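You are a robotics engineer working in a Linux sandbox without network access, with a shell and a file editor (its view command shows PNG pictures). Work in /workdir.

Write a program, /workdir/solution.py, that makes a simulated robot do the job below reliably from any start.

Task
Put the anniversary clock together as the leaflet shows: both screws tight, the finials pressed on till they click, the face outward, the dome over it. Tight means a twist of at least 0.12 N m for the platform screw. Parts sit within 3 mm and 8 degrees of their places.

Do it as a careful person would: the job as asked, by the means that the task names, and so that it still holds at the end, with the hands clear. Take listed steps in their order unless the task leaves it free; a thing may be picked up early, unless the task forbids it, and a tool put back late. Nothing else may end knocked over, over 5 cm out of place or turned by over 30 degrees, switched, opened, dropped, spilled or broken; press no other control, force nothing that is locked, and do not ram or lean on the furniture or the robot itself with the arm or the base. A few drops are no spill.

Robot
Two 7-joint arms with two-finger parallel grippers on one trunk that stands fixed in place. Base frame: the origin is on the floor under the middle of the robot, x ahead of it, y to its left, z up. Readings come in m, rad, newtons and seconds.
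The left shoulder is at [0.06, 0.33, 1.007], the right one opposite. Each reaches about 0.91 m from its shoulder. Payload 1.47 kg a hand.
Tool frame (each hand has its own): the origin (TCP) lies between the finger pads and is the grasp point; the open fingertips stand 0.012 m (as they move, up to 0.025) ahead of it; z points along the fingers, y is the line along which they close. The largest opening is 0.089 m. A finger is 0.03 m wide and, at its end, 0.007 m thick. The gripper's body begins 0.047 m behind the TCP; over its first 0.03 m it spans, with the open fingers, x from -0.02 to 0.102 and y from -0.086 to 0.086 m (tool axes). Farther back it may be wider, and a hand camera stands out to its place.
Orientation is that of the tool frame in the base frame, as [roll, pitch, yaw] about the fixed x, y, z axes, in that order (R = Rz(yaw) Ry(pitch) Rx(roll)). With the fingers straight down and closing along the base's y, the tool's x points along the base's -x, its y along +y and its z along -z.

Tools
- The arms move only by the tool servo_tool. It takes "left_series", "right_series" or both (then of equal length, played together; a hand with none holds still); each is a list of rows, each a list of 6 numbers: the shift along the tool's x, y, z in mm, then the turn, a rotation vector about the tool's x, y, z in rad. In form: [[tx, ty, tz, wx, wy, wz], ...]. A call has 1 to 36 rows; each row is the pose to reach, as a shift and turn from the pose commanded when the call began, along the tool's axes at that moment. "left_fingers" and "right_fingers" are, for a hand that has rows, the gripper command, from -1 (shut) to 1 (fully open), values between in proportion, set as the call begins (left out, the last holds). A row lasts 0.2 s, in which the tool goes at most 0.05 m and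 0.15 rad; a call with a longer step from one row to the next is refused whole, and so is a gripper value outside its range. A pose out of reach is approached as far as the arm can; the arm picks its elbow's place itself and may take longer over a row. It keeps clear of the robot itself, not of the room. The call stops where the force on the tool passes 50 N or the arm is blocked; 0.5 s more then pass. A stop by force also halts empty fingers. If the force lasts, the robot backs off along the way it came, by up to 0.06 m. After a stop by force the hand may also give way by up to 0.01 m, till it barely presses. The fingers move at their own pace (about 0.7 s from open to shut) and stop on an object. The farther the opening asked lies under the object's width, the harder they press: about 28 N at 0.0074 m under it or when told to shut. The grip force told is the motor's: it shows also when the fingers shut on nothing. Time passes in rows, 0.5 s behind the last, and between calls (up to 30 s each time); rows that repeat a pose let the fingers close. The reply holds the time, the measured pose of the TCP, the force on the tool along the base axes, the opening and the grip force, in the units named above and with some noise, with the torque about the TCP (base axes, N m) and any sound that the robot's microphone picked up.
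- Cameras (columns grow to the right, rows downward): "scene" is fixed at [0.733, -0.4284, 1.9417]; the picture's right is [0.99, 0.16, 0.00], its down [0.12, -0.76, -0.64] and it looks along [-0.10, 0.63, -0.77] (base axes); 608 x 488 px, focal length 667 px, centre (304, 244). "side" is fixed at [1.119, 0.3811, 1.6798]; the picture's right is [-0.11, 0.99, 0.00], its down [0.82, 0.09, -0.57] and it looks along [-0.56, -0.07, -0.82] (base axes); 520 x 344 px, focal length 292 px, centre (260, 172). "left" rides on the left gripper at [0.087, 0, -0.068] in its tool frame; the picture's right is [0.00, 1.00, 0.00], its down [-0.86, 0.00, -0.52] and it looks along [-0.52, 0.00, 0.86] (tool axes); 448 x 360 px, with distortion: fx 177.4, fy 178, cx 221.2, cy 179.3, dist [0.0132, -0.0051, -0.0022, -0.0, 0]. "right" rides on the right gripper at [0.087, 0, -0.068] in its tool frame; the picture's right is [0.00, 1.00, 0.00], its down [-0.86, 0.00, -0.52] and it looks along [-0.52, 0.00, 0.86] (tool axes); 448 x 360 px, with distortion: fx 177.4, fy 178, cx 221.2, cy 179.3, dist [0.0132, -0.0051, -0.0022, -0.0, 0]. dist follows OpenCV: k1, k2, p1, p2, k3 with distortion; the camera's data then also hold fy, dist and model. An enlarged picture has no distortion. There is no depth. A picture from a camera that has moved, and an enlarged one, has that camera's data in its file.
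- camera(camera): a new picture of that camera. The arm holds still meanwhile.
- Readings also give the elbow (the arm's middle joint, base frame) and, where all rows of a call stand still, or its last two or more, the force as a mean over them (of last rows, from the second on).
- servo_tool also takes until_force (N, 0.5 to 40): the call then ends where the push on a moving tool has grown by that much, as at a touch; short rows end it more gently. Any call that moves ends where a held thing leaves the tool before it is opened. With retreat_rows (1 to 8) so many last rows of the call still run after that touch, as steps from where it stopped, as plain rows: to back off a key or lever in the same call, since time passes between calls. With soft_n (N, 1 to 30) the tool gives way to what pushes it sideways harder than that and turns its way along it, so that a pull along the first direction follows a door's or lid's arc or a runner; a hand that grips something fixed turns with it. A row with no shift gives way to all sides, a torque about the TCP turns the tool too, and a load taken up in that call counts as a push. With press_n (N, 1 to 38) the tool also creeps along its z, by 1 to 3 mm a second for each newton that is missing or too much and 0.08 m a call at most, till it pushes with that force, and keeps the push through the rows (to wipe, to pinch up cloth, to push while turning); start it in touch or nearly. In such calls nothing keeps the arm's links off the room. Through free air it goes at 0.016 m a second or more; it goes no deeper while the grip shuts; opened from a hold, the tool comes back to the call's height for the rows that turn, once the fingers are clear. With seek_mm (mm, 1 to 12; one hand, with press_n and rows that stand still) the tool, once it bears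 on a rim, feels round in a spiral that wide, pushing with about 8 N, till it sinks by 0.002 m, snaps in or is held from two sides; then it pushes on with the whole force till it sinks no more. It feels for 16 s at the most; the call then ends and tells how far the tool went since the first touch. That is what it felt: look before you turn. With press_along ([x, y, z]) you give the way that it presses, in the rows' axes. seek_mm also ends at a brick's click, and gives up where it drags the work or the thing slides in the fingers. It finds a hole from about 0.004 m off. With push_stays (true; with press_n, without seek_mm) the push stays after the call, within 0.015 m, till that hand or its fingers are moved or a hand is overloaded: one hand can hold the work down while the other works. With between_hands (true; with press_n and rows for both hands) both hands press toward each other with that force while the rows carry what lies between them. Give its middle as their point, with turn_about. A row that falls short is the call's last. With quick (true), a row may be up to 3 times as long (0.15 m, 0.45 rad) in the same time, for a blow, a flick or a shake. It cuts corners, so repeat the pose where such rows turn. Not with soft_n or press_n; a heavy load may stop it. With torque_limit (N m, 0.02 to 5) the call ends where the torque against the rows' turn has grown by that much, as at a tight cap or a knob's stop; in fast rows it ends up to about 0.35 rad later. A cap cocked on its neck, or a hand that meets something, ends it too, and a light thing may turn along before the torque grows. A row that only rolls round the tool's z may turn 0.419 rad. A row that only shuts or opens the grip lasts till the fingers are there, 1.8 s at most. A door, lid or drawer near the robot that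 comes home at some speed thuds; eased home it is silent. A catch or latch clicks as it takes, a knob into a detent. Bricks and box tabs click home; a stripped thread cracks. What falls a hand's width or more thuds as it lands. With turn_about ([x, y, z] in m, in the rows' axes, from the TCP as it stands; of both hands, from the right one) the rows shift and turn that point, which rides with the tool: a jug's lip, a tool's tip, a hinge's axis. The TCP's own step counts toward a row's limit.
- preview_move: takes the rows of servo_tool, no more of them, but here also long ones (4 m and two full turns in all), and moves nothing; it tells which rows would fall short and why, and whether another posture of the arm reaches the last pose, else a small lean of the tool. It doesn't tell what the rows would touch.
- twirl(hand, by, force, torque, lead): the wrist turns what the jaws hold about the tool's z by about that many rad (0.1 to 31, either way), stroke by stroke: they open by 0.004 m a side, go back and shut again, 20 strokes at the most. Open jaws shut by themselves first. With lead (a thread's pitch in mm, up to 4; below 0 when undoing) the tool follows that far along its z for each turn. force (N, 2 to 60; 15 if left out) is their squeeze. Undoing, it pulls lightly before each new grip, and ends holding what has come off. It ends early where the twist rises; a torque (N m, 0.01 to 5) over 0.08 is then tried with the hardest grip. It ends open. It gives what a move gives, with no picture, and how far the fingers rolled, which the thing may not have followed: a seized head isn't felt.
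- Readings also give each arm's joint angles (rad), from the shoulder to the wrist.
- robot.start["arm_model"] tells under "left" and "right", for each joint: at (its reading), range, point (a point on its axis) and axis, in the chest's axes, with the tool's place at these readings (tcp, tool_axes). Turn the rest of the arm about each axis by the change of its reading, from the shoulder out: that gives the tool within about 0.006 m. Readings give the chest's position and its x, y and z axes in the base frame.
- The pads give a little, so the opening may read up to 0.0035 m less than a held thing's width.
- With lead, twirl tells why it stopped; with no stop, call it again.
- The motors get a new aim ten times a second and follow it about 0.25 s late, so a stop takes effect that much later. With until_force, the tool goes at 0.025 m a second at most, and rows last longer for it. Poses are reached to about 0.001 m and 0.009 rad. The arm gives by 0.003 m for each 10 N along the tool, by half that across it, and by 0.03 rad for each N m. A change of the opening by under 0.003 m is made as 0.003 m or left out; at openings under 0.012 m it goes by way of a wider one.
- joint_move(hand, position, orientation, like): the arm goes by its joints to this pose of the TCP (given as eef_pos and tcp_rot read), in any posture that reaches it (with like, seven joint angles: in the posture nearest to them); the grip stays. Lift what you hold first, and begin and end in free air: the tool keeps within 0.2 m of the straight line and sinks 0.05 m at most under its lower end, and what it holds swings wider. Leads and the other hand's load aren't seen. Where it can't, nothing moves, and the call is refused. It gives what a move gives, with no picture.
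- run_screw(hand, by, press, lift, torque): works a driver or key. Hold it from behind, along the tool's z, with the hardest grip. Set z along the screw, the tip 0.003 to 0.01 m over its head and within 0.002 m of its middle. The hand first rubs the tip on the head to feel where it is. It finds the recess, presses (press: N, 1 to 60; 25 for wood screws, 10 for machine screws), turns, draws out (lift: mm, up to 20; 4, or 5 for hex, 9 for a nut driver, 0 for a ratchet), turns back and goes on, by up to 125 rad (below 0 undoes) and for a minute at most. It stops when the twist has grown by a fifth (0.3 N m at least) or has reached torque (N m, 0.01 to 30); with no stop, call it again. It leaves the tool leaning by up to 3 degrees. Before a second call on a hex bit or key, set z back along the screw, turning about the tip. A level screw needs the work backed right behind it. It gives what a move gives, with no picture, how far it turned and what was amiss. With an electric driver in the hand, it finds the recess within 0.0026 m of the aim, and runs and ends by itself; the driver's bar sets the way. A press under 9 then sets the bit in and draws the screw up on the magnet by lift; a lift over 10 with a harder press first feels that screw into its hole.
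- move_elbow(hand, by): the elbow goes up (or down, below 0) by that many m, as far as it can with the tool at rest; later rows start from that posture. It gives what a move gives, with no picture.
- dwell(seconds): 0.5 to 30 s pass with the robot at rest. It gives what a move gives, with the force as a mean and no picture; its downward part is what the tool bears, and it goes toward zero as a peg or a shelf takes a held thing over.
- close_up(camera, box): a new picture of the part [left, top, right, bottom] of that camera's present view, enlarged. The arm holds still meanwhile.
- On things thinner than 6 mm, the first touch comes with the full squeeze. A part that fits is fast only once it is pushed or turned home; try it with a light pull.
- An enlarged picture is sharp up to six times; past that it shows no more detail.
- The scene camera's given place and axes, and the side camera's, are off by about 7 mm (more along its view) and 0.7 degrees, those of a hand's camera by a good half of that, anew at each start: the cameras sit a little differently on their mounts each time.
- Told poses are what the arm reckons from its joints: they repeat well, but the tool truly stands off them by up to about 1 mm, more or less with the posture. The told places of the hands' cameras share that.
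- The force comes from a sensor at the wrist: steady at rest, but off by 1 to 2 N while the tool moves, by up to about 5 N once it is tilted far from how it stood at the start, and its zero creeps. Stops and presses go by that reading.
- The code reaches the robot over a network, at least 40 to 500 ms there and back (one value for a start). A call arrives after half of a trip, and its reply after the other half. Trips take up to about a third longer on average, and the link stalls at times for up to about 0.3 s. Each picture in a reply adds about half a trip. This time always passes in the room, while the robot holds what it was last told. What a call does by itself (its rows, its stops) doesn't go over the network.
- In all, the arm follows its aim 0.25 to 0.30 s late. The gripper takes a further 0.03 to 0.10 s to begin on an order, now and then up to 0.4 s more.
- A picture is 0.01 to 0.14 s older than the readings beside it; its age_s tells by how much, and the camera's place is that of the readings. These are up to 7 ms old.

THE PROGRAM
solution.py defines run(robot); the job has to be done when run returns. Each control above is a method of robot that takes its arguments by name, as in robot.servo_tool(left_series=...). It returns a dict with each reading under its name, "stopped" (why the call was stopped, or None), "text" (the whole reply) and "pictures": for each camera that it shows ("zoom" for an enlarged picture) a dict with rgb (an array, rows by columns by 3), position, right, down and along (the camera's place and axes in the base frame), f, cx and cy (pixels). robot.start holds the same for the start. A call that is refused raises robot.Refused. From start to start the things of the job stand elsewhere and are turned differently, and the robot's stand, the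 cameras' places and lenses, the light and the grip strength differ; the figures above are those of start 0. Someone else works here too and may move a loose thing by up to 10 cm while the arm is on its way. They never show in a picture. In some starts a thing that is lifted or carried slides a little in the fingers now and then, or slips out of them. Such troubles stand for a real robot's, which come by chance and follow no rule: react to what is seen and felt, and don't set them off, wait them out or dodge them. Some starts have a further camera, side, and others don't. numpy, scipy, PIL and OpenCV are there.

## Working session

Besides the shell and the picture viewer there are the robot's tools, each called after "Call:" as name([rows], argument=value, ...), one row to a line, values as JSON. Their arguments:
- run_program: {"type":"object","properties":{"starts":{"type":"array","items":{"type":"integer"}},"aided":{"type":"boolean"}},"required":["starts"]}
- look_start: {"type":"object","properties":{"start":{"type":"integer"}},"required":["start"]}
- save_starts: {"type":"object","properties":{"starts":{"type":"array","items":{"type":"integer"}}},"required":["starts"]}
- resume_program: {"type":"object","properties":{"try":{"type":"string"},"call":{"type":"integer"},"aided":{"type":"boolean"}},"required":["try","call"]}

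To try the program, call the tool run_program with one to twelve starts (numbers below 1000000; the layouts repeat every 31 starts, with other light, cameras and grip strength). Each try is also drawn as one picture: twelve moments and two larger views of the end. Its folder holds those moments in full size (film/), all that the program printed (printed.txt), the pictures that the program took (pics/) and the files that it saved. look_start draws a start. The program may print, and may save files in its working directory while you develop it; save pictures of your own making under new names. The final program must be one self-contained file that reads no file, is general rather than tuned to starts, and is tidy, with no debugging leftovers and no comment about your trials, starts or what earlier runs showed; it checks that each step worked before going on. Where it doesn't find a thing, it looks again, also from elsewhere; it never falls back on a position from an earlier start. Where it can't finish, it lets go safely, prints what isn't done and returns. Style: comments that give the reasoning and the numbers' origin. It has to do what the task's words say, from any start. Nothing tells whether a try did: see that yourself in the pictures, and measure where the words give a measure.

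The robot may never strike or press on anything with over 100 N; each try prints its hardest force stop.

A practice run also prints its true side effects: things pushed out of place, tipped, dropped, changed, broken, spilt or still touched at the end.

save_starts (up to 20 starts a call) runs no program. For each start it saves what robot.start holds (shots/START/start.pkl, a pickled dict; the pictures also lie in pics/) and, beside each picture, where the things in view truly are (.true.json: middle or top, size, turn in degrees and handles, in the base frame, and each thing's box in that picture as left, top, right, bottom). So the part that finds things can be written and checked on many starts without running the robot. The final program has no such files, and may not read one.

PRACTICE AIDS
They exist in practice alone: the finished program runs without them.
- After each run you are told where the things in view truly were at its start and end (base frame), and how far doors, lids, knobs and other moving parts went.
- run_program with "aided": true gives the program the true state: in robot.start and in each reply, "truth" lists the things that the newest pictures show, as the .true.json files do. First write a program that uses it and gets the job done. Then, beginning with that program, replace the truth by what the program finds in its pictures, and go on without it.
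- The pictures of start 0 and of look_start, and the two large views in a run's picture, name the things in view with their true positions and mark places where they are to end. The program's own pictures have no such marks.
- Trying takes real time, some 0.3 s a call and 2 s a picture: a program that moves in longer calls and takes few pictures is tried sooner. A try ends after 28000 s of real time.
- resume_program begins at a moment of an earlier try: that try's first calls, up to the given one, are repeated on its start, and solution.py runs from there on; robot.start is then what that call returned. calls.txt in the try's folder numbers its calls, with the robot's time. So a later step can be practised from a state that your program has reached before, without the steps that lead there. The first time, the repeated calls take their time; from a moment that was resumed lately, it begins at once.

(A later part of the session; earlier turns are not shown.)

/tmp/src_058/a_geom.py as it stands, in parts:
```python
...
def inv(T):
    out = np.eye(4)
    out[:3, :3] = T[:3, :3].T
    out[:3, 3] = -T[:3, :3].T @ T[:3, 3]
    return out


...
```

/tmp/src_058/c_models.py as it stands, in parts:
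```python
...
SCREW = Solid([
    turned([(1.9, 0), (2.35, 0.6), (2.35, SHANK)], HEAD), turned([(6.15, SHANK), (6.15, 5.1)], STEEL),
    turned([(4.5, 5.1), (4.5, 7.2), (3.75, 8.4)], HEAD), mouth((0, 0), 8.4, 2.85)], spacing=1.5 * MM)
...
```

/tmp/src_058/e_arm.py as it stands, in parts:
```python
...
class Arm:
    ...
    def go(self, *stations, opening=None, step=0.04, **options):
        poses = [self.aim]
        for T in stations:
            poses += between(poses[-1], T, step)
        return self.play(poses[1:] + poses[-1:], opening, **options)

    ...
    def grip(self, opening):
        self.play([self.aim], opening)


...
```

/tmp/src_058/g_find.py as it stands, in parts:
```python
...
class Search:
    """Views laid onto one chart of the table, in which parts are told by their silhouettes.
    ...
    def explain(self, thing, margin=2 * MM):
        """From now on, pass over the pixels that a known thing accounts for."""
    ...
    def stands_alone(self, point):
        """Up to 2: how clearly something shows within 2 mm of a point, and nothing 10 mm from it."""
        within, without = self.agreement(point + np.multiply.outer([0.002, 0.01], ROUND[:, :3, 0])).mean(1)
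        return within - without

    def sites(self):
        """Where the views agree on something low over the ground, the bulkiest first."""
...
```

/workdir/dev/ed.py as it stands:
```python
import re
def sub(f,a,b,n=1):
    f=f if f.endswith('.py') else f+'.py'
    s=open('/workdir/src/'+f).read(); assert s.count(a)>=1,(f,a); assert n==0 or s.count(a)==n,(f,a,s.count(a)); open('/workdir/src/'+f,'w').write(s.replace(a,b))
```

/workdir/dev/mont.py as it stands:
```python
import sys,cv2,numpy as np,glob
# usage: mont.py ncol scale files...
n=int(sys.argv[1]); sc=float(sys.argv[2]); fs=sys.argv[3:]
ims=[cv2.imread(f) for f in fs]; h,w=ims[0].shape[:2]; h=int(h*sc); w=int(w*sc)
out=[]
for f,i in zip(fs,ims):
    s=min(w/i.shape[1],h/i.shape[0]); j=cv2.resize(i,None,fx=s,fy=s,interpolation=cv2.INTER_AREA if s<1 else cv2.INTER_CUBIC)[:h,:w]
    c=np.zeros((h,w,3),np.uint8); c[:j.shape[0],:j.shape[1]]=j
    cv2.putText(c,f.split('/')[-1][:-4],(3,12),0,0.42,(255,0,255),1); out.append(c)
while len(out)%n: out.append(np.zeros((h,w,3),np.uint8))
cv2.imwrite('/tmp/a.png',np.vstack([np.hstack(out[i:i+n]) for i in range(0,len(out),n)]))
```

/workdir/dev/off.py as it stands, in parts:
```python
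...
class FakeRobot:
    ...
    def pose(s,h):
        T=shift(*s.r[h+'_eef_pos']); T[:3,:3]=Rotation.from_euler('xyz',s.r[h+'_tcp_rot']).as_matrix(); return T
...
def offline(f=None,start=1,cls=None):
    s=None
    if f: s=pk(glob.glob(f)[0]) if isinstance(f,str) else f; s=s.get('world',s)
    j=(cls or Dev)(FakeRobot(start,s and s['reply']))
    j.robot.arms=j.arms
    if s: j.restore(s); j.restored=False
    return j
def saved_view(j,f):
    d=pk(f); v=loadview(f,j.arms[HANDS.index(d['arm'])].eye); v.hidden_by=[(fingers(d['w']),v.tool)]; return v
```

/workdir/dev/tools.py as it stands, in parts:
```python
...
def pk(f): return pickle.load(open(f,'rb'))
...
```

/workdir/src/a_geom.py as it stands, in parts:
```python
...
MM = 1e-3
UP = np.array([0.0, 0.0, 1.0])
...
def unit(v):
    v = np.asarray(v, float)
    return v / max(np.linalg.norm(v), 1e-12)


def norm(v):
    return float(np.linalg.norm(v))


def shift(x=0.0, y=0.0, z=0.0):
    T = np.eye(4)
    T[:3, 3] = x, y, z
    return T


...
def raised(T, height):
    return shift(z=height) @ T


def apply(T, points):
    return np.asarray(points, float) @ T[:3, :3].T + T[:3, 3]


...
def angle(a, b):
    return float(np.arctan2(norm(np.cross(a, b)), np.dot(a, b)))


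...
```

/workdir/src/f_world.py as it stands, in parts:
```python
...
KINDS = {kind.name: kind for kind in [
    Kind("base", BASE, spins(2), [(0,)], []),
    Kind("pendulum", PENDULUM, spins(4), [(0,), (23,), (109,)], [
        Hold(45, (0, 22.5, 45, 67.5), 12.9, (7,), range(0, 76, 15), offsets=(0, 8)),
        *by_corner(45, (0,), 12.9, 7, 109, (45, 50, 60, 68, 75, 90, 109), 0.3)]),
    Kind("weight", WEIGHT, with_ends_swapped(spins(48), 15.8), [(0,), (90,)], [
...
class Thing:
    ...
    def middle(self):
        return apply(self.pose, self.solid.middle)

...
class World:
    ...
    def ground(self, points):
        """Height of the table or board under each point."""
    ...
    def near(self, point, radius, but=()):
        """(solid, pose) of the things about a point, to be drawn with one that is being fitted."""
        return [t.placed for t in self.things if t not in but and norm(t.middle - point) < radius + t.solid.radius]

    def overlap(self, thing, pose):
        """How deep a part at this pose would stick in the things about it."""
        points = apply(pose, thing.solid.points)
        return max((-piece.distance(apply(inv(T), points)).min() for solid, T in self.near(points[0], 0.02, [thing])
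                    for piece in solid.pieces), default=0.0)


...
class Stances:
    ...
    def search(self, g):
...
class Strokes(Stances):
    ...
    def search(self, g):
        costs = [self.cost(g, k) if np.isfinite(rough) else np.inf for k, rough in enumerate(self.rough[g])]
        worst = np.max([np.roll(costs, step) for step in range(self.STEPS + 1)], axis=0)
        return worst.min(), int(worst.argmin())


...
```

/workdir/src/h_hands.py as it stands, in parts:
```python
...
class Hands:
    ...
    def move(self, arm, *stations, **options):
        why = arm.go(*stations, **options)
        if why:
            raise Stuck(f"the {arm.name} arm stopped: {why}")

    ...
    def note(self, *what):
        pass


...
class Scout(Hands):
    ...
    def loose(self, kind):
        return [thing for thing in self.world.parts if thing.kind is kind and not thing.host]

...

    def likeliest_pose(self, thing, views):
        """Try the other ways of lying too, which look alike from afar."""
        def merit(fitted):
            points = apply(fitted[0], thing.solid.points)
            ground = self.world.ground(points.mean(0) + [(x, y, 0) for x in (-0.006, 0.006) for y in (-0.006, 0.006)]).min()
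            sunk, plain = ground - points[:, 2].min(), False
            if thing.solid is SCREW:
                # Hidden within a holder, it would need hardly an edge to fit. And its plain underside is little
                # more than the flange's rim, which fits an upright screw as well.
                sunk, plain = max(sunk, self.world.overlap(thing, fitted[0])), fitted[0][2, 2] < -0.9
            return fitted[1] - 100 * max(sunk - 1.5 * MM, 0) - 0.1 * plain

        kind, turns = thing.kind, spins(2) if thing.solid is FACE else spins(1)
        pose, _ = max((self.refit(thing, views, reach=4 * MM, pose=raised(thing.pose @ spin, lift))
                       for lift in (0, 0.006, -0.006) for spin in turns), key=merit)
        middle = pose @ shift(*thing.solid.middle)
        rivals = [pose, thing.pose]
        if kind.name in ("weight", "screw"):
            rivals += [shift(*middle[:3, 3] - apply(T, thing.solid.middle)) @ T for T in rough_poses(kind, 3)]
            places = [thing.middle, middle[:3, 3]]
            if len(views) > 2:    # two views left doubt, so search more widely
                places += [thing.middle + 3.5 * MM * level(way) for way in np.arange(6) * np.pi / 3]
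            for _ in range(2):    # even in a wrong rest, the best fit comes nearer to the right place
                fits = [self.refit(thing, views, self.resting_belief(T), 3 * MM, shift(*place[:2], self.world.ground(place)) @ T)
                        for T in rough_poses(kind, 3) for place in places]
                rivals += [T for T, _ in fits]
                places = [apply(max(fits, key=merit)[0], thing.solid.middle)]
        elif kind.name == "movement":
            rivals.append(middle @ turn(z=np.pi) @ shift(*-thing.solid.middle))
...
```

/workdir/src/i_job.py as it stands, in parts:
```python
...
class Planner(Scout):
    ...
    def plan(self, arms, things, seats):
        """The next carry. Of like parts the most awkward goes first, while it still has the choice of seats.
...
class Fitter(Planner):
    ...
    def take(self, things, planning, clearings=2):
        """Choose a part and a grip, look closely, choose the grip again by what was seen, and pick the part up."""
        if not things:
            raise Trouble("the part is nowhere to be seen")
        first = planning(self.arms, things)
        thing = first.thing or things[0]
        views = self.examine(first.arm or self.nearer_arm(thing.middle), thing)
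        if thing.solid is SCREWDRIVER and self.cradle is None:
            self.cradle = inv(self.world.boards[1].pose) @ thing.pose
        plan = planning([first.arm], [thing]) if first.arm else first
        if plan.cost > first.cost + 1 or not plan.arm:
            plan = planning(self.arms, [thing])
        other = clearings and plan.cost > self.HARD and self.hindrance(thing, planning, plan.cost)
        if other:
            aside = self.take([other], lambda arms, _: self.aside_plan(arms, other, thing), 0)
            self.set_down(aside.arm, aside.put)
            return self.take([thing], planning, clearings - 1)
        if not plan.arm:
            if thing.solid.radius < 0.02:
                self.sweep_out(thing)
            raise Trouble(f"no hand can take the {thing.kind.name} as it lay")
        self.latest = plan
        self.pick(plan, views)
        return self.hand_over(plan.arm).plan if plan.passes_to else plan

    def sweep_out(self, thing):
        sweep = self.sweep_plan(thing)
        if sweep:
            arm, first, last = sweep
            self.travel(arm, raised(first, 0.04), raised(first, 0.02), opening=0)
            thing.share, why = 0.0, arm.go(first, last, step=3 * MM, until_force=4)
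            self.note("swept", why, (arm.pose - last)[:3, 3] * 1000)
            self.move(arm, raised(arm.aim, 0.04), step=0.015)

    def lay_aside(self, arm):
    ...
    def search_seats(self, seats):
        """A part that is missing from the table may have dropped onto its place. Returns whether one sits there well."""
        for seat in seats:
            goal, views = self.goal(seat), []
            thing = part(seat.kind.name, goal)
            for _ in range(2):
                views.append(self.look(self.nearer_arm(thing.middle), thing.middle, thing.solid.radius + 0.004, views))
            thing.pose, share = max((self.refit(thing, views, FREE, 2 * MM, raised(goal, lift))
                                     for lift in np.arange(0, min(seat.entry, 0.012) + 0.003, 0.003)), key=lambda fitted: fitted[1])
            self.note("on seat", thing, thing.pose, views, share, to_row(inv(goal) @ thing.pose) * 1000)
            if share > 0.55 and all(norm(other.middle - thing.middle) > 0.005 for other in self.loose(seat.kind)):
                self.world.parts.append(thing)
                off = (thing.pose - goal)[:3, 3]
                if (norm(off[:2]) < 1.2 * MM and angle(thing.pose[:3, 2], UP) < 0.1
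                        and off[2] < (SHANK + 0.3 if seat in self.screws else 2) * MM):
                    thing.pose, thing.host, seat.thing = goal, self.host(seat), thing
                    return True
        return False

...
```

```bash
cd /workdir; cat src/g_find.py; sed -n 60,200p src/d_vision.py
```

```text
# ---------------------------------------------------------------- finding things on the table

class Chart:
    """A level square as a picture: its columns run along the base's x, its rows along y."""

    def __init__(self, centre, half, step):
        self.step, self.z, self.n = step, centre[2], 2 * int(half / step) + 1
        self.corner = np.array(centre[:2]) - step * (self.n // 2)

    def place(self, pixels):
        pixels = np.asarray(pixels, float)
        return np.concatenate([self.corner + self.step * pixels, np.full((*pixels.shape[:-1], 1), self.z)], -1)

    def places(self):
        return self.place(np.stack(np.meshgrid(np.arange(self.n), np.arange(self.n)), -1))

    def about(self, point, half):
        """The rows and columns round a point."""
        column, row = np.clip((point[:2] - self.corner) / self.step, 0, self.n - 1)
        return tuple(slice(max(int(c - half / self.step), 0), int(c + half / self.step) + 1) for c in (row, column))

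    def lay(self, view, image):
        """An image of that view, as if all that it shows were painted on the square; zero where it shows nothing."""
        return cv2.remap(image, view.project(self.places).astype(np.float32), None, cv2.INTER_LINEAR)

    def cast(self, view, points):
        """Where points come to lie in such an image."""
        eye = view.pose[:3, 3]
        on_square = eye + (points - eye) * ((self.z - eye[2]) / np.minimum(points[:, 2:] - eye[2], -0.02))
        return (on_square[:, :2] - self.corner) / self.step


def paint(image, pixels, value, margin=0):
    ring = cv2.convexHull((np.clip(pixels, -3e4, 3e4) * 16).astype(np.int32))
    cv2.fillConvexPoly(image, ring, value, cv2.LINE_8, 4)
    if margin:
        cv2.polylines(image, [ring], True, value, max(int(2 * margin), 1), cv2.LINE_8, 4)


def grown(mask, by):
    size = 2 * int(round(by)) + 1
    return cv2.dilate(mask.astype(np.uint8), cv2.getStructuringElement(cv2.MORPH_ELLIPSE, (size, size))) > 0


def blueness(view):
    """From 0 to 1. Blue exceeds red by 0.14 of their sum on the boards, and by 0.02 at most on table and walls."""
    r, _, b = cv2.split(view.smooth)
    ratio = (b - r) / (b + r + 16)
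    return np.clip((ratio - np.percentile(ratio, 70) - 0.03) / 0.05, 0, 1)


def find_boards(views, height):
    """Poses of the left and the right board, to about 10 mm; None unless both show."""
    chart = Chart([0.5, 0, height], 1.0, 5 * MM)
    blue = np.max([chart.lay(view, blueness(view)) for view in views], axis=0)
    small = Chart([0, 0, 0], 0.23, chart.step)
    yaws, scores = np.radians(np.arange(0, 90, 2)), []
    for yaw in yaws:
        out = (np.abs(apply(turn(z=-yaw), small.places))[..., :2].max(-1) - 0.1325).astype(np.float32)
        inside, rim = out < 0, (out > 0) & (out < 0.03)
        scores.append(cv2.filter2D(blue, -1, np.float32(inside / inside.sum() - rim / rim.sum())))
    score, found = np.max(scores, axis=0), []
    for _ in range(2):
        row, column = np.unravel_index(score.argmax(), score.shape)
        if score[row, column] < 0.35:
            return None
        found.append((chart.place([column, row]), yaws[np.array(scores)[:, row, column].argmax()], score[row, column]))
        score[lengths(chart.places - found[-1][0]) < 0.27] = 0
    left, right = sorted(found, key=lambda board: -azimuth(board[0]))
    return [max((shift(*place) @ turn(z=yaw) @ quarter for quarter in spins(4)), key=lambda T: T[:3, 0] @ (right[0] - left[0]))
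            for place, yaw, _ in (left, right)]


def match_kernel(image, chart, half, shape, yaws):
    """The best score and pose of a level pattern; shape gives its weights from x and y in its own frame."""
    places, best = Chart([0, 0, 0], half, chart.step).places, (-np.inf, None)
    for yaw in yaws:
        x, y, _ = np.moveaxis(apply(turn(z=-yaw), places), -1, 0)
        within, without = shape(x, y)
        scores = cv2.filter2D(image, -1, np.float32(within / within.sum() - without / without.sum()),
                              borderType=cv2.BORDER_CONSTANT)
        if scores.max() > best[0]:
            best = scores.max(), shift(*chart.place(np.unravel_index(scores.argmax(), scores.shape)[::-1])) @ turn(z=yaw)
    return best


def rough_poses(kind, steps=1):
    """The ways in which a part may be met with, so many times 15 degrees apart."""
    rests = list(kind.rests) + {
        "face": [np.eye(4)],    # in its holder
        "platform": [raised(kind.rests[0], 0.0095), kind.resting(10), kind.resting(20, 90)]}.get(kind.name, [])
    return [yaw @ rest for rest in rests for yaw in ROUND[:1 if kind.round and abs(rest[2, 2]) > 0.999 else None:steps]]


class Search:
    """Views laid onto one chart of the table, in which parts are told by their silhouettes.

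    What stands out from the ground is its redness, (r - g) / (r + g). Counted from the green table's,
    it is -0.02 on the boards, 0.035 on steel and paper and over 0.07 on brass and wood.
    """

    def __init__(self, world, views, centre, half, step):
        self.world, self.chart = world, Chart([*centre[:2], world.table + 4 * MM], half, step)
        self.views, self.red, self.open = views, [], []
        for view in views:
            # The hand fills the picture from 9 degrees under the camera's axis down.
            shown = view.rgb.any(2) & (np.arange(view.size[1])[:, None] < view.centre[1] + 0.16 * view.f)
            steep = lengths(self.chart.places - view.pose[:3, 3]) < 1.7 * (view.pose[2, 3] - self.chart.z)
            red = self.chart.lay(view, view.tones[..., 2]) - view.eye.table_red
            # The table's own tint drifts by up to 0.02 with the angle of view.
            cells = cv2.resize(red, None, fx=step / 0.009, fy=step / 0.009, interpolation=cv2.INTER_AREA)
            self.red.append(red - cv2.resize(np.clip(ndimage.percentile_filter(cells, 30, 9), -0.003, 0.02), red.shape))
            self.open.append(np.float32((self.chart.lay(view, np.float32(shown)) > 0.99) & steep))

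    def keep_to(self, top, leaflet=None):
        """Heed only what lies within this outline of the table's top, and not under the leaflet's easel."""
        mask = np.zeros_like(self.open[0])
        paint(mask, (top - self.chart.corner) / self.chart.step, 1)
        if leaflet:
            mask = np.float32(~grown(mask == 0, 0.008 / self.chart.step))    # the outline may take in a strip of floor
            easel = apply(leaflet.pose, [(s * x, y, 0) for s in SIDES for x, y in ((0.21, 0), (0.28, 0.03), (0.4, 0.4))])
            paint(mask, (easel[:, :2] - self.chart.corner) / self.chart.step, 0)
        self.open = [weights * mask for weights in self.open]

    def explain(self, thing, margin=2 * MM):
        """From now on, pass over the pixels that a known thing accounts for."""
        for view, red, weights in zip(self.views, self.red, self.open):
            for glass in thing.solid.clear:    # it tints what lies behind it
                tint = np.zeros_like(red)
                paint(tint, self.chart.cast(view, apply(thing.pose, glass.points)), 0.011)
                red += tint
            left = np.ones_like(weights)
            for piece in thing.solid.pieces:
                ground = piece.stuff == BLUE
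                paint(left, self.chart.cast(view, apply(thing.pose, piece.points)), int(ground),
                      0 if ground else margin / self.chart.step)
            weights *= left

    def clues(self, k, steel, window=np.s_[:]):
        """+1 where view k shows that stuff, -1 where it shows bare ground, 0 where it can't tell."""
        scale = ([0.008, 0.028, 0.06, 0.09], [-1, 1, 1, -0.5]) if steel else ([0.008, 0.03, 0.07], [-1, 0.7, 1])
        return np.float32(np.interp(self.red[k][window], *scale) * self.open[k][window])

    def mean_red(self):
        return np.float32(sum(np.clip(red, -0.03, 0.06) * weights for red, weights in zip(self.red, self.open))
                          / np.maximum(sum(self.open), 1))

    # ------------------------------------------------------------ the large things

    def table_top(self):
        """Round the largest patch that is neither reddish, as floor and walls are, nor dark in any view."""
        other = sum(self.open) == 0
        for view, red, weights in zip(self.views, self.red, self.open):
            light = self.chart.lay(view, view.smooth[..., 1])
            other |= (weights > 0) & ((red > 0.015) | (light < 0.55 * np.median(light[weights > 0])))
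        bare = np.uint8(~grown(cv2.medianBlur(np.uint8(other), 3), 0.01 / self.chart.step))
        # The boards stand on it, and their wooden edges must not cut it in two.
        boards = np.vstack([apply(board.pose, board.solid.points) for board in self.world.boards])
        paint(bare, (boards[:, :2] - self.chart.corner) / self.chart.step, 1, 0.022 / self.chart.step)
        labels, _ = ndimage.label(bare)
        largest = grown(labels == np.bincount(labels[labels > 0]).argmax(), 0.008 / self.chart.step)
        return self.chart.place(cv2.convexHull(cv2.findNonZero(np.uint8(largest)))[:, 0])[:, :2]

    def leaflet(self):
        """By its lower edge: paper behind it, and bare table before it and beyond its ends."""
        def shape(x, y):
            sheet = (np.abs(x) < 0.21) & (y > 0) & (y < 0.025)
            return sheet, (np.abs(x) < 0.25) & (np.abs(y) < 0.025) & ~sheet

        facing = azimuth(self.world.centre[:3, 0])
        score, pose = match_kernel(self.mean_red(), self.chart, 0.26, shape, facing + np.radians(np.arange(-30, 31, 1.5)))
        prior = belief([0.02, 0.01, 0.002, 0.03, 0.002, 0.05])
        return score > 0.02 and Thing(LEAFLET, fit(LEAFLET, raised(pose, -4 * MM), self.views, prior, (), 0.015, spacing=10)[0])

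    def dome(self):
        """By the brass ring at its foot; the glass hardly shows."""
        def shape(x, y):
            off = np.abs(np.hypot(x, y) - 0.063)
            return off < 0.002, (off > 0.005) & (off < 0.009)

        score, pose = match_kernel(self.mean_red(), self.chart, 0.075, shape, [0])
        pose[2, 3] = self.world.ground(apply(pose, DOME.points)).max()
        pose, share = fit(DOME, pose, self.views_of(pose[:3, 3], 0.06), reach=0.01, rounds=6)
        return score > 0.008 and share > 0.3 and part("dome", pose)

    # ------------------------------------------------------------ the parts

    def agreement(self, places):
        """From -1 to 1: how much the views agree that something not yet explained is at these places."""
        total, count = 0, 0
        for view, red, weights in zip(self.views, self.red, self.open):
            at = np.float32(self.chart.cast(view, places.reshape(-1, 3)).reshape(*places.shape[:-1], 2))
            red, weights = (cv2.remap(image, at, None, cv2.INTER_LINEAR) for image in (red, weights))
            total, count = total + np.clip((red - 0.018) / 0.01, -1, 1) * weights, count + weights
        return np.float32(total / np.maximum(count, 1.4))

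    def stands_alone(self, point):
        """Up to 2: how clearly something shows within 2 mm of a point, and nothing 10 mm from it."""
        within, without = self.agreement(point + np.multiply.outer([0.002, 0.01], ROUND[:, :3, 0])).mean(1)
        return within - without

    def sites(self):
        """Where the views agree on something low over the ground, the bulkiest first."""
        step, sites = self.chart.step, []
        for height in (4 * MM, 22 * MM):
            places = self.chart.places.copy()
            places[..., 2] = self.world.ground(places) + height
            filled = np.float32(cv2.GaussianBlur(self.agreement(places), (0, 0), 1.5 * MM / step) > 0.5)
            bulk = cv2.GaussianBlur(filled, (0, 0), 6 * MM / step) * filled
            peaks, found = (bulk == ndimage.maximum_filter(bulk, int(0.014 / step))) & (bulk > 0.06), []
            for place in places[peaks][np.argsort(-bulk[peaks])]:
                found += [place] * all(norm(place - other) > 0.008 for other in found)
            sites += found
        return sites

    def views_of(self, point, radius):
        """The nearest three views in which something round a point is still open to question."""
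        window = self.chart.about(point, radius)
        views = [view for view, weights in zip(self.views, self.open) if weights[window].mean() > 0.15]
        return sorted(views, key=lambda view: norm(view.pose[:3, 3] - point))[:3]

    def match(self, solid, poses, reach):
        """The best of these poses, each shifted by up to reach: by what area the views favour it, and the pose."""
        chart, r, best = self.chart, int(reach / self.chart.step), (0.0, None)
        middle = apply(poses[0], solid.middle)
        shown = [self.views.index(view) for view in self.views_of(middle, solid.radius)]
        window = chart.about(middle, 2.5 * solid.radius + reach + 0.01)
        corner = np.array([window[1].start, window[0].start])
        clues = {k: self.clues(k, solid is SCREW, window) for k in shown}
        pieces = [piece for piece in solid.pieces if piece.stuff != HOLE]
        points, cuts = np.vstack([piece.points for piece in pieces]), np.cumsum([len(piece.points) for piece in pieces])
        for T in poses:
            gain = np.zeros((2 * r + 1,) * 2)
            for k in shown:
                pixels = chart.cast(self.views[k], apply(T, points)) - corner
                low, high = np.floor(pixels.min(0)).astype(int), np.ceil(pixels.max(0)).astype(int) + 1
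                if (low >= r).all() and (high + r <= clues[k].shape[::-1]).all():
                    mask = np.zeros((high - low)[::-1], np.float32)
                    for ring in np.split(pixels - low, cuts[:-1]):
                        paint(mask, ring, 1)
                    gain += cv2.matchTemplate(clues[k][low[1] - r:high[1] + r, low[0] - r:high[0] + r], mask, cv2.TM_CCORR)
            gain *= chart.step ** 2 / max(len(shown), 1)
            if gain.max() > best[0]:
                row, column = np.unravel_index(gain.argmax(), gain.shape)
                best = gain.max(), shift((column - r) * chart.step, (row - r) * chart.step) @ T
        return best

    def identify(self, site, kinds):
        """The part that accounts best for what shows at a site, if its edges bear it out."""
        foot, rivals = shift(*site[:2], self.world.ground(site)), []
        for kind in kinds:
            solid = kind.solid
            _, T = self.match(solid, [foot @ pose for pose in rough_poses(kind)], 0.6 * solid.radius + 4 * MM)
            if T is not None:
                about = shift(*apply(T, solid.middle))
                # Near a board's edge it may stand at either height.
                grounds = np.unique(self.world.ground((about @ spins(8) @ shift(x=0.008))[:, :3, 3]))
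                rivals.append((*self.match(solid, [raised(about @ turn(z=a) @ inv(about) @ T, ground - foot[2, 3])
                                                   for a in (0, -0.09, 0.09) for ground in grounds], 7 * MM), kind))
        best = 0.0, None
        for gain, T, kind in sorted(rivals, key=lambda rival: -rival[0]):
            if gain > max(best[0], 15 * MM ** 2):
                middle, small = apply(T, kind.solid.middle), kind.solid.radius < 0.02
                prior = belief([0.004, 0.004, 0.0006] + [0.03 if small else 0.3] * 2 + [0.3], inv(T) @ shift(*middle))
                T, share = fit(kind.solid, T, self.views_of(middle, kind.solid.radius), prior,
                               self.world.near(middle, kind.solid.radius + 0.06), 5 * MM, spacing=3)
                if share > 0.35 and gain * share ** 2 > best[0]:
                    best = gain * share ** 2, part(kind.name, T, share)
        # From afar, steel has hardly an edge on the grey table; but it shows as a lone spot.
        thing, screw, spot = best[1], KINDS["screw"], 0.3 * self.stands_alone(site)
        if not thing and screw in kinds and spot > 0.42:
            thing = part("screw", foot @ screw.rests[0], spot)
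        if thing and thing.kind is screw:
            thing.share = max(thing.share, spot)
        return thing

    def parts(self, kinds):
        """Find one part after another; the caller explains each before it asks for the next."""
        for site in self.sites():
            for _ in range(3):
                near = site + Chart([0, 0, 0], 2 * MM, MM).places
                thing = self.agreement(near).mean() > 0.3 and self.identify(site, kinds)
                if not thing:
                    break
                yield thing


def outline(view, solid, T, others, spacing):
    """Visible points on the borders of a solid's pieces: place, outward normal, stuff within and without."""
    to_camera = inv(view.pose) @ T
    places, normals, owners = [], [], []
    for k, piece in enumerate(solid.pieces):
        uv = view.pixels(apply(to_camera, piece.points))
        ring = cv2.convexHull(uv.astype(np.float32), returnPoints=False)[:, 0]
        after = np.roll(ring, -1)
        sides = uv[after] - uv[ring]
        lengths = np.maximum(np.hypot(*sides.T), 1e-9)
        ends = np.cumsum(lengths)
        s = np.linspace(0, ends[-1], int(np.clip(ends[-1] / spacing, 8, 400)), endpoint=False) + 0.5
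        i = np.minimum(np.searchsorted(ends, s), len(ring) - 1)
        share = (1 - (ends[i] - s) / lengths[i])[:, None]
        places.append(piece.points[ring[i]] * (1 - share) + piece.points[after[i]] * share)
        normals.append(sides[i, ::-1] * [1, -1] / lengths[i, None])
        owners.append(np.full(len(s), k))
    places, normals, owners = np.vstack(places), np.vstack(normals), np.concatenate(owners)
    uv = view.pixels(apply(to_camera, places))
    keep = view.inside(uv, 3)
    places, normals, owners, uv = places[keep], normals[keep], owners[keep], uv[keep]
    n = len(uv)
    piece, stuff, depth = first_hits(view, np.vstack([uv - normals, uv + 2 * normals]),
                                     [(solid, T), *others, *view.hidden_by])
    foreign_in_front = (piece[n:] >= len(solid.pieces)) & (depth[n:] < depth[:n] + 2 * MM)
    shows = (stuff[:n] != stuff[n:]) | (depth[n:] > depth[:n] + 6 * MM) & (piece[n:] >= len(solid.pieces))
    keep = (piece[:n] == owners) & shows & (stuff[:n] != OTHER) & ~foreign_in_front
    return places[keep], normals[keep], stuff[:n][keep], stuff[n:][keep]


def edge_strength(change, within, without):
    """How well each outward change of (yellow, light, red) suits a border between these stuffs."""
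    yellow, light, red = change[..., 0], change[..., 1], change[..., 2]
    any_change = np.sqrt(yellow ** 2 + light ** 2 + red ** 2)
    within, without = within[:, None], without[:, None]
    return np.select(
        [within == without, within == HOLE, without == HOLE, within == BRASS, within == BLACK, within == BLUE,
         without == BRASS, (within == WOOD) & (without == BLUE)],
        [any_change / 2, light, -light, -yellow, light, yellow, yellow, -yellow], any_change)


def changes_across(image, uv, normals, steps):
    """How the image changes along each normal at these steps (pixels), as a mean of three lanes."""
    steps = np.r_[steps[0] - 1, steps, steps[-1] + 1]
    profile = 0
    for aside in (-1.2, 0, 1.2):
        at = (uv + aside * normals[:, ::-1] * [1, -1])[:, None] + steps[:, None] * normals[:, None]
        profile = profile + cv2.remap(image, at.astype(np.float32), None, cv2.INTER_LINEAR,
                                      borderMode=cv2.BORDER_REPLICATE) / 3
    return profile[:, 2:] - profile[:, :-2]


def best_peak(strength, steps, merit):
    """Place (to a fraction of a step) and height of each row's peak of highest merit."""
    a, b, c = strength[:, :-2], strength[:, 1:-1], strength[:, 2:]
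    merit = np.where((b >= a) & (b > c), merit[:, 1:-1], 0)
    i, k = np.arange(len(strength)), merit.argmax(1)
    a, b, c = a[i, k], b[i, k], c[i, k]
    fine = np.clip(0.5 * (a - c) / np.minimum(a - 2 * b + c, -1e-9), -0.5, 0.5)
    return steps[1:-1][k] + fine, np.where(merit[i, k] > 0, b, 0)


def find_edges(view, uv, normals, within, without, reach):
    """Offset (pixels, along the normal) and strength of the likeliest edge within reach of each point."""
    steps = np.arange(-reach - 1, reach + 2.0)
    strength = edge_strength(changes_across(view.tones, uv, normals, steps), within, without)
    # Strong edges count alike (0.08 is a clear one), so that of two the nearer is taken.
    offset, strength = best_peak(strength, steps, np.tanh(strength / 0.08) * np.exp(-0.8 * (steps / reach) ** 2))
    # Ratios draw a blurred edge toward its dark side, so its exact place is taken from the plain
    # colours: for brass from the blue, of which brass has little in light and shade alike.
    steps = np.arange(-3.0, 4.0)
    change = changes_across(view.smooth, uv + offset[:, None] * normals, normals, steps)
    plain = np.where(((within == BRASS) & (without != BRASS))[:, None], change[..., 2], np.linalg.norm(change, axis=2))
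    fine, height = best_peak(plain, steps, plain)
    return offset + np.where(height > 4, fine, 0), strength


def edge_equations(view, T, border, reach):
    """Residuals, weights and their derivatives by the solid's pose and by the camera's offset."""
    places, normals, within, without = border
    to_camera = inv(view.pose) @ T
    P = apply(to_camera, places)
    uv = view.pixels(P)
    offset, strength = find_edges(view, uv, normals, within, without, reach)
    slope = np.c_[normals, -((uv - view.centre) * normals).sum(1) / view.f] * view.f / P[:, 2:]
    local = slope @ to_camera[:3, :3]
    weight = np.clip((strength - 0.012) / 0.04, 0, 1)
    return offset, weight, np.c_[local, np.cross(places, local)], -np.c_[slope, np.cross(P, slope)]


def pixels_per_metre(view, point):
    return view.f / max(apply(inv(view.pose), point)[2], 0.02)


def belief(doubt, axes=np.eye(4)):
    """Inverse covariance of a solid's pose, from doubts (m, rad) in axes that are given in the solid's frame."""
    R, p = axes[:3, :3].T, axes[:3, 3]
    A = np.block([[R, R @ np.cross(np.eye(3), p).T], [np.zeros((3, 3)), R]]) / np.asarray(doubt)[:, None]
    return A.T @ A


FREE = belief([0.005, 0.005, 0.005, 0.3, 0.3, 0.3])
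FLAT = belief([0.005, 0.005, 0.005, 1e-3, 1e-3, 0.3])


def weighed_edges(view, T, solid, border, reach, progress):
    """Edge equations of one view, looking less far for edges as the fit goes on.

    All points of a view err together by about 0.06 mm or 0.2 pixels, however many there are.
    """
    scale = pixels_per_metre(view, apply(T, solid.middle))
    far = max(reach * scale, 3)
    span = int(min(far * (3 / far) ** progress, 40))
    offset, weight, by_pose, by_eye = edge_equations(view, T, border, span)
    found = (np.abs(offset) < max(1.5, 0.25 * MM * scale)) & (weight > 0.15)
    weight = weight / (1 + (offset / (0.3 * span)) ** 2) * 2 / (max(len(weight), 40) * max(0.2, 6e-5 * scale) ** 2)
    return offset, weight, by_pose, by_eye, found


def fit(solid, T, views, prior=FREE, others=(), reach=3 * MM, rounds=4, spacing=5):
    """Move a solid from T till its outline lies on the edges in the views.

    Returns the pose, and the share of the outline that has an edge under it.
    """
    guess, share = T, 0.0
    for k in range(rounds):
        borders = [(v, outline(v, solid, T, others, spacing)) for v in views]
        borders = [(v, b) for v, b in borders if len(b[0]) > 3]
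        if not borders:
            return T, 0.0
        for _ in range(3):
            H, g, hits = prior.copy(), -prior @ to_row(inv(guess) @ T), []
            for view, border in borders:
                offset, weight, J, _, found = weighed_edges(view, T, solid, border, reach, k / max(rounds - 1, 1))
                H += J.T @ (J * weight[:, None])
                g += J.T @ (weight * offset)
                hits.append(found)
            T = T @ from_row(np.linalg.solve(H, g))
            share = float(np.concatenate(hits).mean())
    return T, share
```

```bash
cd /workdir; cat > /tmp/a2.py <<'E'
exec(open('/workdir/dev/off.py').read())
import time,re
fs=sorted(glob.glob('/workdir/runs/058_start*/n*_examine_screw0.pkl')+glob.glob('/workdir/runs/057_start*/n*_examine_screw0.pkl'))
for f in fs:
    d=pk(f); st=int(re.search(r'start(\d+)',f).group(1))
    j=offline(d,st); views=[saved_view(j,g) for g in sorted(glob.glob(f[:-5]+'*.pkl'))]
    s=min(j.loose(KINDS['screw']),key=lambda t:norm(t.pose-d['T0']))
    t0=time.time(); W=j.world
    S=Search(W,views,s.middle,0.05,0.6*MM)
    for t in W.things:
        if t is not s and norm(t.middle-s.middle)<t.solid.radius+.05: S.explain(t,MM)
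    out=[]
    for site in S.sites()[:3]:
        out.append('%s a%.1f'%((site*1000).round(0),S.stands_alone(site)))
    print(f[14:-19],len(views),'was',(apply(d['T0'],SCREW.middle)*1000).round(0),'fit',(apply(d['T'],SCREW.middle)*1000).round(0),'t%.0f'%np.degrees(angle(d['T'][:3,2],UP)),'|',*out,'%.1fs'%(time.time()-t0))
E
OMP_NUM_THREADS=1 python /tmp/a2.py
```

```text
057_start0/n0409 2 was [798. 119. 744.] fit [802. 119. 744.] t180 | [802. 119. 744.] a1.7 0.0s
057_start0/n0458 2 was [554. 290. 752.] fit [556. 290. 752.] t0 | [557. 290. 752.] a1.7 0.0s
057_start0/n0503 2 was [527. 275. 745.] fit [527. 276. 744.] t48 | [527. 277. 744.] a1.8 0.0s
057_start0/n0525 2 was [622. 404. 744.] fit [622. 404. 744.] t48 | 0.0s
057_start0/n0550 2 was [620. 475. 744.] fit [620. 474. 744.] t48 | 0.0s
057_start0/n0574 2 was [562. 531. 745.] fit [561. 531. 744.] t48 | 0.0s
057_start0/n0598 2 was [504. 585. 745.] fit [504. 585. 744.] t48 | [504. 585. 744.] a1.8 0.0s
057_start0/n0603 3 was [504. 585. 745.] fit [504. 585. 744.] t48 | 0.0s
057_start0/n0627 2 was [428. 547. 745.] fit [428. 548. 744.] t48 | 0.0s
057_start0/n0631 3 was [428. 547. 745.] fit [428. 547. 744.] t47 | [428. 548. 744.] a1.8 0.0s
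057_start0/n0657 2 was [428. 548. 744.] fit [428. 549. 744.] t47 | [427. 550. 744.] a1.9 0.0s
057_start0/n0678 2 was [427. 548. 743.] fit [428. 548. 744.] t47 | [427. 548. 744.] a1.8 0.0s
057_start0/n0682 3 was [427. 548. 743.] fit [428. 548. 744.] t47 | [428. 548. 744.] a1.9 0.0s
057_start10/n0546 2 was [ 679. -345.  753.] fit [ 678. -346.  753.] t0 | [ 678. -346.  753.] a1.8 0.0s
057_start10/n0586 2 was [667. -78. 745.] fit [666. -76. 746.] t38 | [668. -74. 745.] a1.8 0.0s
057_start10/n0591 3 was [667. -78. 745.] fit [667. -74. 745.] t20 | [668. -74. 745.] a1.9 0.0s
057_start10/n0619 2 was [563. -48. 743.] fit [562. -48. 745.] t46 | [563. -49. 745.] a1.9 0.0s
057_start17/n0588 2 was [ 579. -364.  744.] fit [ 578. -364.  744.] t45 | [ 577. -364.  744.] a1.8 0.0s
057_start17/n0613 2 was [575. -36. 744.] fit [576. -36. 744.] t46 | [575. -35. 744.] a2.0 0.0s
057_start17/n0644 2 was [575. -36. 745.] fit [574. -35. 744.] t0 | [574. -35. 744.] a2.0 0.0s
057_start17/n0688 2 was [546. -99. 744.] fit [543. -99. 744.] t180 | [543. -99. 744.] a1.9 0.0s
057_start17/n0736 2 was [632. 374. 752.] fit [632. 374. 752.] t0 | [631. 374. 752.] a1.9 0.0s
057_start3/n0677 2 was [576. -88. 751.] fit [576. -87. 752.] t0 | [578. -87. 752.] a1.7 0.0s
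057_start3/n0721 2 was [ 579. -317.  752.] fit [ 578. -321.  754.] t45 | [ 578. -311.  752.] a1.6 0.0s
057_start3/n0824 2 was [659. 421. 752.] fit [658. 421. 754.] t68 | 0.0s
057_start3/n0828 3 was [659. 421. 752.] fit [661. 421. 753.] t72 | 0.0s
057_start3/n0937 2 was [661. 481. 752.] fit [658. 481. 754.] t72 | 0.0s
057_start3/n0940 3 was [661. 481. 752.] fit [658. 480. 754.] t74 | 0.0s
057_start5/n0549 2 was [ 544. -329.  744.] fit [ 542. -329.  745.] t0 | [ 542. -330.  744.] a1.5 0.0s
057_start5/n0592 2 was [ 633. -153.  752.] fit [ 632. -152.  753.] t0 | [ 633. -153.  752.] a2.0 0.0s
057_start5/n0618 2 was [627. 374. 753.] fit [627. 373. 753.] t0 | [626. 373. 752.] a2.0 0.0s
058_start1/n0692 2 was [ 538. -292.  744.] fit [ 539. -291.  745.] t0 | [ 539. -291.  744.] a1.8 0.0s
058_start1/n0739 2 was [ 582. -229.  752.] fit [ 580. -229.  752.] t0 | [ 580. -229.  752.] a1.9 0.0s
058_start2/n0416 2 was [578. -91. 744.] fit [579. -91. 744.] t180 | [579. -91. 744.] a2.0 0.0s
058_start2/n0460 2 was [ 688. -111.  752.] fit [ 688. -109.  753.] t0 | [ 689. -109.  752.] a2.0 0.0s
058_start2/n0513 2 was [574. -18. 744.] fit [574. -18. 745.] t0 | [574. -18. 744.] a2.0 0.0s
058_start3/n0648 2 was [576. -88. 751.] fit [576. -87. 752.] t0 | [578. -87. 752.] a1.6 0.0s
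058_start3/n0698 2 was [ 580. -317.  752.] fit [ 578. -317.  748.] t180 | [ 579. -311.  752.] a1.6 0.0s
058_start3/n0701 3 was [ 580. -317.  752.] fit [ 579. -313.  752.] t52 | [ 579. -312.  752.] a1.6 0.0s
058_start3/n1086 2 was [606.  -5. 834.] fit [606.  -6. 833.] t0 | 0.0s
058_start3/n1089 3 was [606.  -5. 834.] fit [606.  -6. 833.] t0 | 0.0s
058_start3/n1185 2 was [ 585. -320.  752.] fit [ 585. -319.  752.] t52 | [ 586. -312.  752.] a1.4 0.0s
058_start3/n1188 3 was [ 585. -320.  752.] fit [ 583. -325.  751.] t49 | [ 587. -313.  752.] a1.6 0.0s
058_start3/n1289 2 was [ 583. -325.  751.] fit [ 582. -328.  751.] t38 | [ 587. -313.  752.] a1.4 0.0s
058_start3/n1293 3 was [ 583. -325.  751.] fit [ 579. -326.  751.] t0 | [ 588. -315.  752.] a1.6 0.0s
058_start4/n0488 2 was [591.  28. 744.] fit [592.  28. 744.] t47 | 0.0s
058_start4/n0518 2 was [ 672. -245.  752.] fit [ 671. -247.  753.] t0 | [ 670. -245.  752.] a1.8 0.0s
058_start4/n0546 2 was [598.  -4. 753.] fit [598.  -2. 752.] t0 | [598.  -2. 752.] a2.0 0.0s
058_start4/n0596 2 was [634. 465. 752.] fit [634. 466. 752.] t0 | [634. 466. 752.] a2.0 0.0s
058_start5/n0452 2 was [ 545. -329.  745.] fit [ 542. -329.  745.] t0 | [ 542. -330.  744.] a1.7 0.0s
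058_start5/n0480 2 was [ 633. -151.  752.] fit [ 632. -152.  753.] t0 | [ 633. -152.  752.] a2.0 [ 620. -153.  770.] a1.6 0.0s
058_start5/n0506 2 was [564. -37. 745.] fit [564. -38. 745.] t0 | [563. -37. 744.] a1.8 0.0s
058_start5/n0559 2 was [627. 373. 753.] fit [627. 373. 753.] t0 | [627. 373. 752.] a2.0 0.0s
058_start6/n0656 2 was [ 572. -366.  744.] fit [ 572. -366.  745.] t0 | [ 572. -366.  744.] a1.8 [ 569. -349.  770.] a1.6 0.0s
058_start6/n0702 2 was [665. -95. 752.] fit [665. -95. 752.] t0 | [666. -95. 752.] a2.0 0.0s
058_start6/n0736 2 was [665. -95. 752.] fit [665. -95. 752.] t0 | [665. -96. 752.] a2.0 0.0s
058_start6/n0763 2 was [567. -41. 744.] fit [567. -40. 744.] t0 | [567. -40. 744.] a1.9 0.0s
058_start7/n0430 2 was [ 755. -148.  752.] fit [ 756. -149.  752.] t0 | [ 756. -149.  752.] a2.0 0.0s
058_start7/n0457 2 was [579. -28. 744.] fit [579. -29. 744.] t0 | [579. -28. 744.] a1.9 0.0s
058_start7/n0514 2 was [ 916. -368.  745.] fit [ 916. -368.  745.] t46 | 0.0s
058_start7/n0519 3 was [ 916. -368.  745.] fit [ 916. -368.  745.] t46 | 0.0s
058_start7/n0630 2 was [ 586. -104.  744.] fit [ 586. -106.  744.] t46 | [ 585. -105.  744.] a1.9 0.0s
058_start7/n0662 2 was [580. -27. 744.] fit [580. -28. 744.] t0 | [580. -28. 744.] a1.9 0.0s
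```

```bash
cd /workdir; cat > /tmp/e.py <<'E'
exec(open('/workdir/dev/ed.py').read())
sub('h_hands','''                sunk, plain = max(sunk, self.world.overlap(thing, fitted[0])), fitted[0][2, 2] < -0.9
            return fitted[1] - 100 * max(sunk - 1.5 * MM, 0) - 0.1 * plain''','''                sunk, plain = max(sunk, self.world.overlap(thing, fitted[0])), fitted[0][2, 2] < -0.9
            return fitted[1] - 200 * max(sunk - 1.5 * MM, 0) - 0.1 * plain''')
sub('h_hands','''            places = [thing.middle, middle[:3, 3]]
''','''            places = [thing.middle, middle[:3, 3], *self.spots_near(thing, views)[:2]]
''')
sub('h_hands','''    def likeliest_pose(self, thing, views):''','''    def spots_near(self, thing, views):
        """Where these close views show something unexplained; a fit by edges only finds what is within a few mm."""
        search = Search(self.world, views, thing.middle, 0.03, 0.6 * MM)
        for other in self.world.things:
            if other is not thing and norm(other.middle - thing.middle) < other.solid.radius + 0.07:
                search.explain(other, MM)
        return search.sites()

    def likeliest_pose(self, thing, views):''')
sub('i_job','''            if thing.solid.radius < 0.02:
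                self.sweep_out(thing)
            raise''','''            if clearings and thing.solid.radius < 0.02 and self.sweep_out(thing):
                return self.take([thing], planning, clearings - 1)
            raise''')
sub('i_job','''            thing.share, why = 0.0, arm.go(first, last, step=3 * MM, until_force=4)
            self.note("swept", why, (arm.pose - last)[:3, 3] * 1000)
            self.move(arm, raised(arm.aim, 0.04), step=0.015)
''','''            why = arm.go(first, last, step=3 * MM, until_force=4)
            self.note("swept", why, (arm.pose - last)[:3, 3] * 1000)
            self.move(arm, raised(arm.aim, 0.04), step=0.015)
            thing.pose = shift(*0.012 * unit((last - first)[:3, 3])) @ thing.pose    # if it has not rolled off sooner
        return bool(sweep)
''')
sub('i_job','if share > 0.55 and all(norm(other.middle - thing.middle) > 0.005','if share > 0.62 and all(norm(other.middle - thing.middle) > 0.005')
E
python /tmp/e.py; cat > /tmp/a3.py <<'E'
exec(open('/workdir/dev/off.py').read())
import time,re
VERBOSE=0
for f in sorted(glob.glob('/workdir/runs/058_start3/n*_examine_screw0.pkl')+glob.glob('/workdir/runs/057_start3/n0721_examine_screw0.pkl')):
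    d=pk(f); st=int(re.search(r'start(\d+)',f).group(1))
    if 'n108' in f or 'n0648' in f: continue
    j=offline(d,st); views=[saved_view(j,g) for g in sorted(glob.glob(f[:-5]+'*.pkl'))]
    s=min(j.loose(KINDS['screw']),key=lambda t:norm(t.pose-d['T0']))
    t0=time.time(); T,sh=j.likeliest_pose(s,views); s.pose=T; B=j.world.boards[1]
    print(f[14:-19],len(views),(s.middle*1000).round(1),'t%.0f'%np.degrees(angle(T[:3,2],UP)),'%.2f'%sh,apply(inv(B.pose),s.middle)*1000, inv(B.pose)[:3,:3]@s.pose[:3,2],'ov %.1f z %.1f'%(j.world.overlap(s,s.pose)*1000, 1000*(apply(s.pose,SCREW.points)[:,2].min()-j.world.ground(s.middle))),'%.1fs'%(time.time()-t0))
    p=j.plan(j.arms,[s],[q for q in j.screws if not q.thing]); print('    plan',p.cost,p.grip and p.grip.rough)
    for k,v in enumerate(views): cv2.imwrite('/tmp/v_%s_%d.jpg'%(f[-24:-19],k),overlay2(v,[s.placed],j.world.near(s.middle,.05,[s])))
E
OMP_NUM_THREADS=1 python /tmp/a3.py; python dev/mont.py 3 0.8 /tmp/v_n0701_?.jpg /tmp/v_n1188_?.jpg /tmp/v_n1293_?.jpg
```

```text
057_start3/n0721 2 [ 579.6 -312.5  752.5] t47 0.81 [  92.76 -100.8     4.62] [-0.73 -0.08  0.68] ov 0.1 z 0.2 2.0s
    plan inf None
058_start3/n0698 2 [ 579.4 -312.5  752.2] t47 0.69 [  92.66 -100.96    4.41] [-0.72 -0.09  0.69] ov -0.1 z -0.1 1.9s
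    plan inf None
058_start3/n0701 3 [ 579.4 -312.4  752.4] t48 0.68 [  92.59 -100.93    4.64] [-0.74 -0.05  0.67] ov -0.1 z 0.1 6.4s
    plan inf None
058_start3/n1185 2 [ 586.3 -314.3  752.3] t48 0.80 [ 94.43 -94.17   4.48] [-0.36  0.65  0.67] ov 0.3 z -0.1 1.9s
    plan inf None
058_start3/n1188 3 [ 586.4 -314.1  752.4] t47 0.76 [ 94.32 -94.06   4.66] [-0.32  0.66  0.68] ov 0.3 z 0.1 5.9s
    plan inf None
058_start3/n1289 2 [ 586.5 -314.2  752.3] t47 0.79 [ 94.26 -93.77   4.44] [-0.36  0.63  0.69] ov 0.0 z 0.0 1.8s
    plan inf None
058_start3/n1293 3 [ 586.5 -314.2  752.5] t48 0.71 [ 94.21 -93.75   4.63] [-0.34  0.66  0.67] ov -0.0 z 0.1 4.8s
    plan inf None
```

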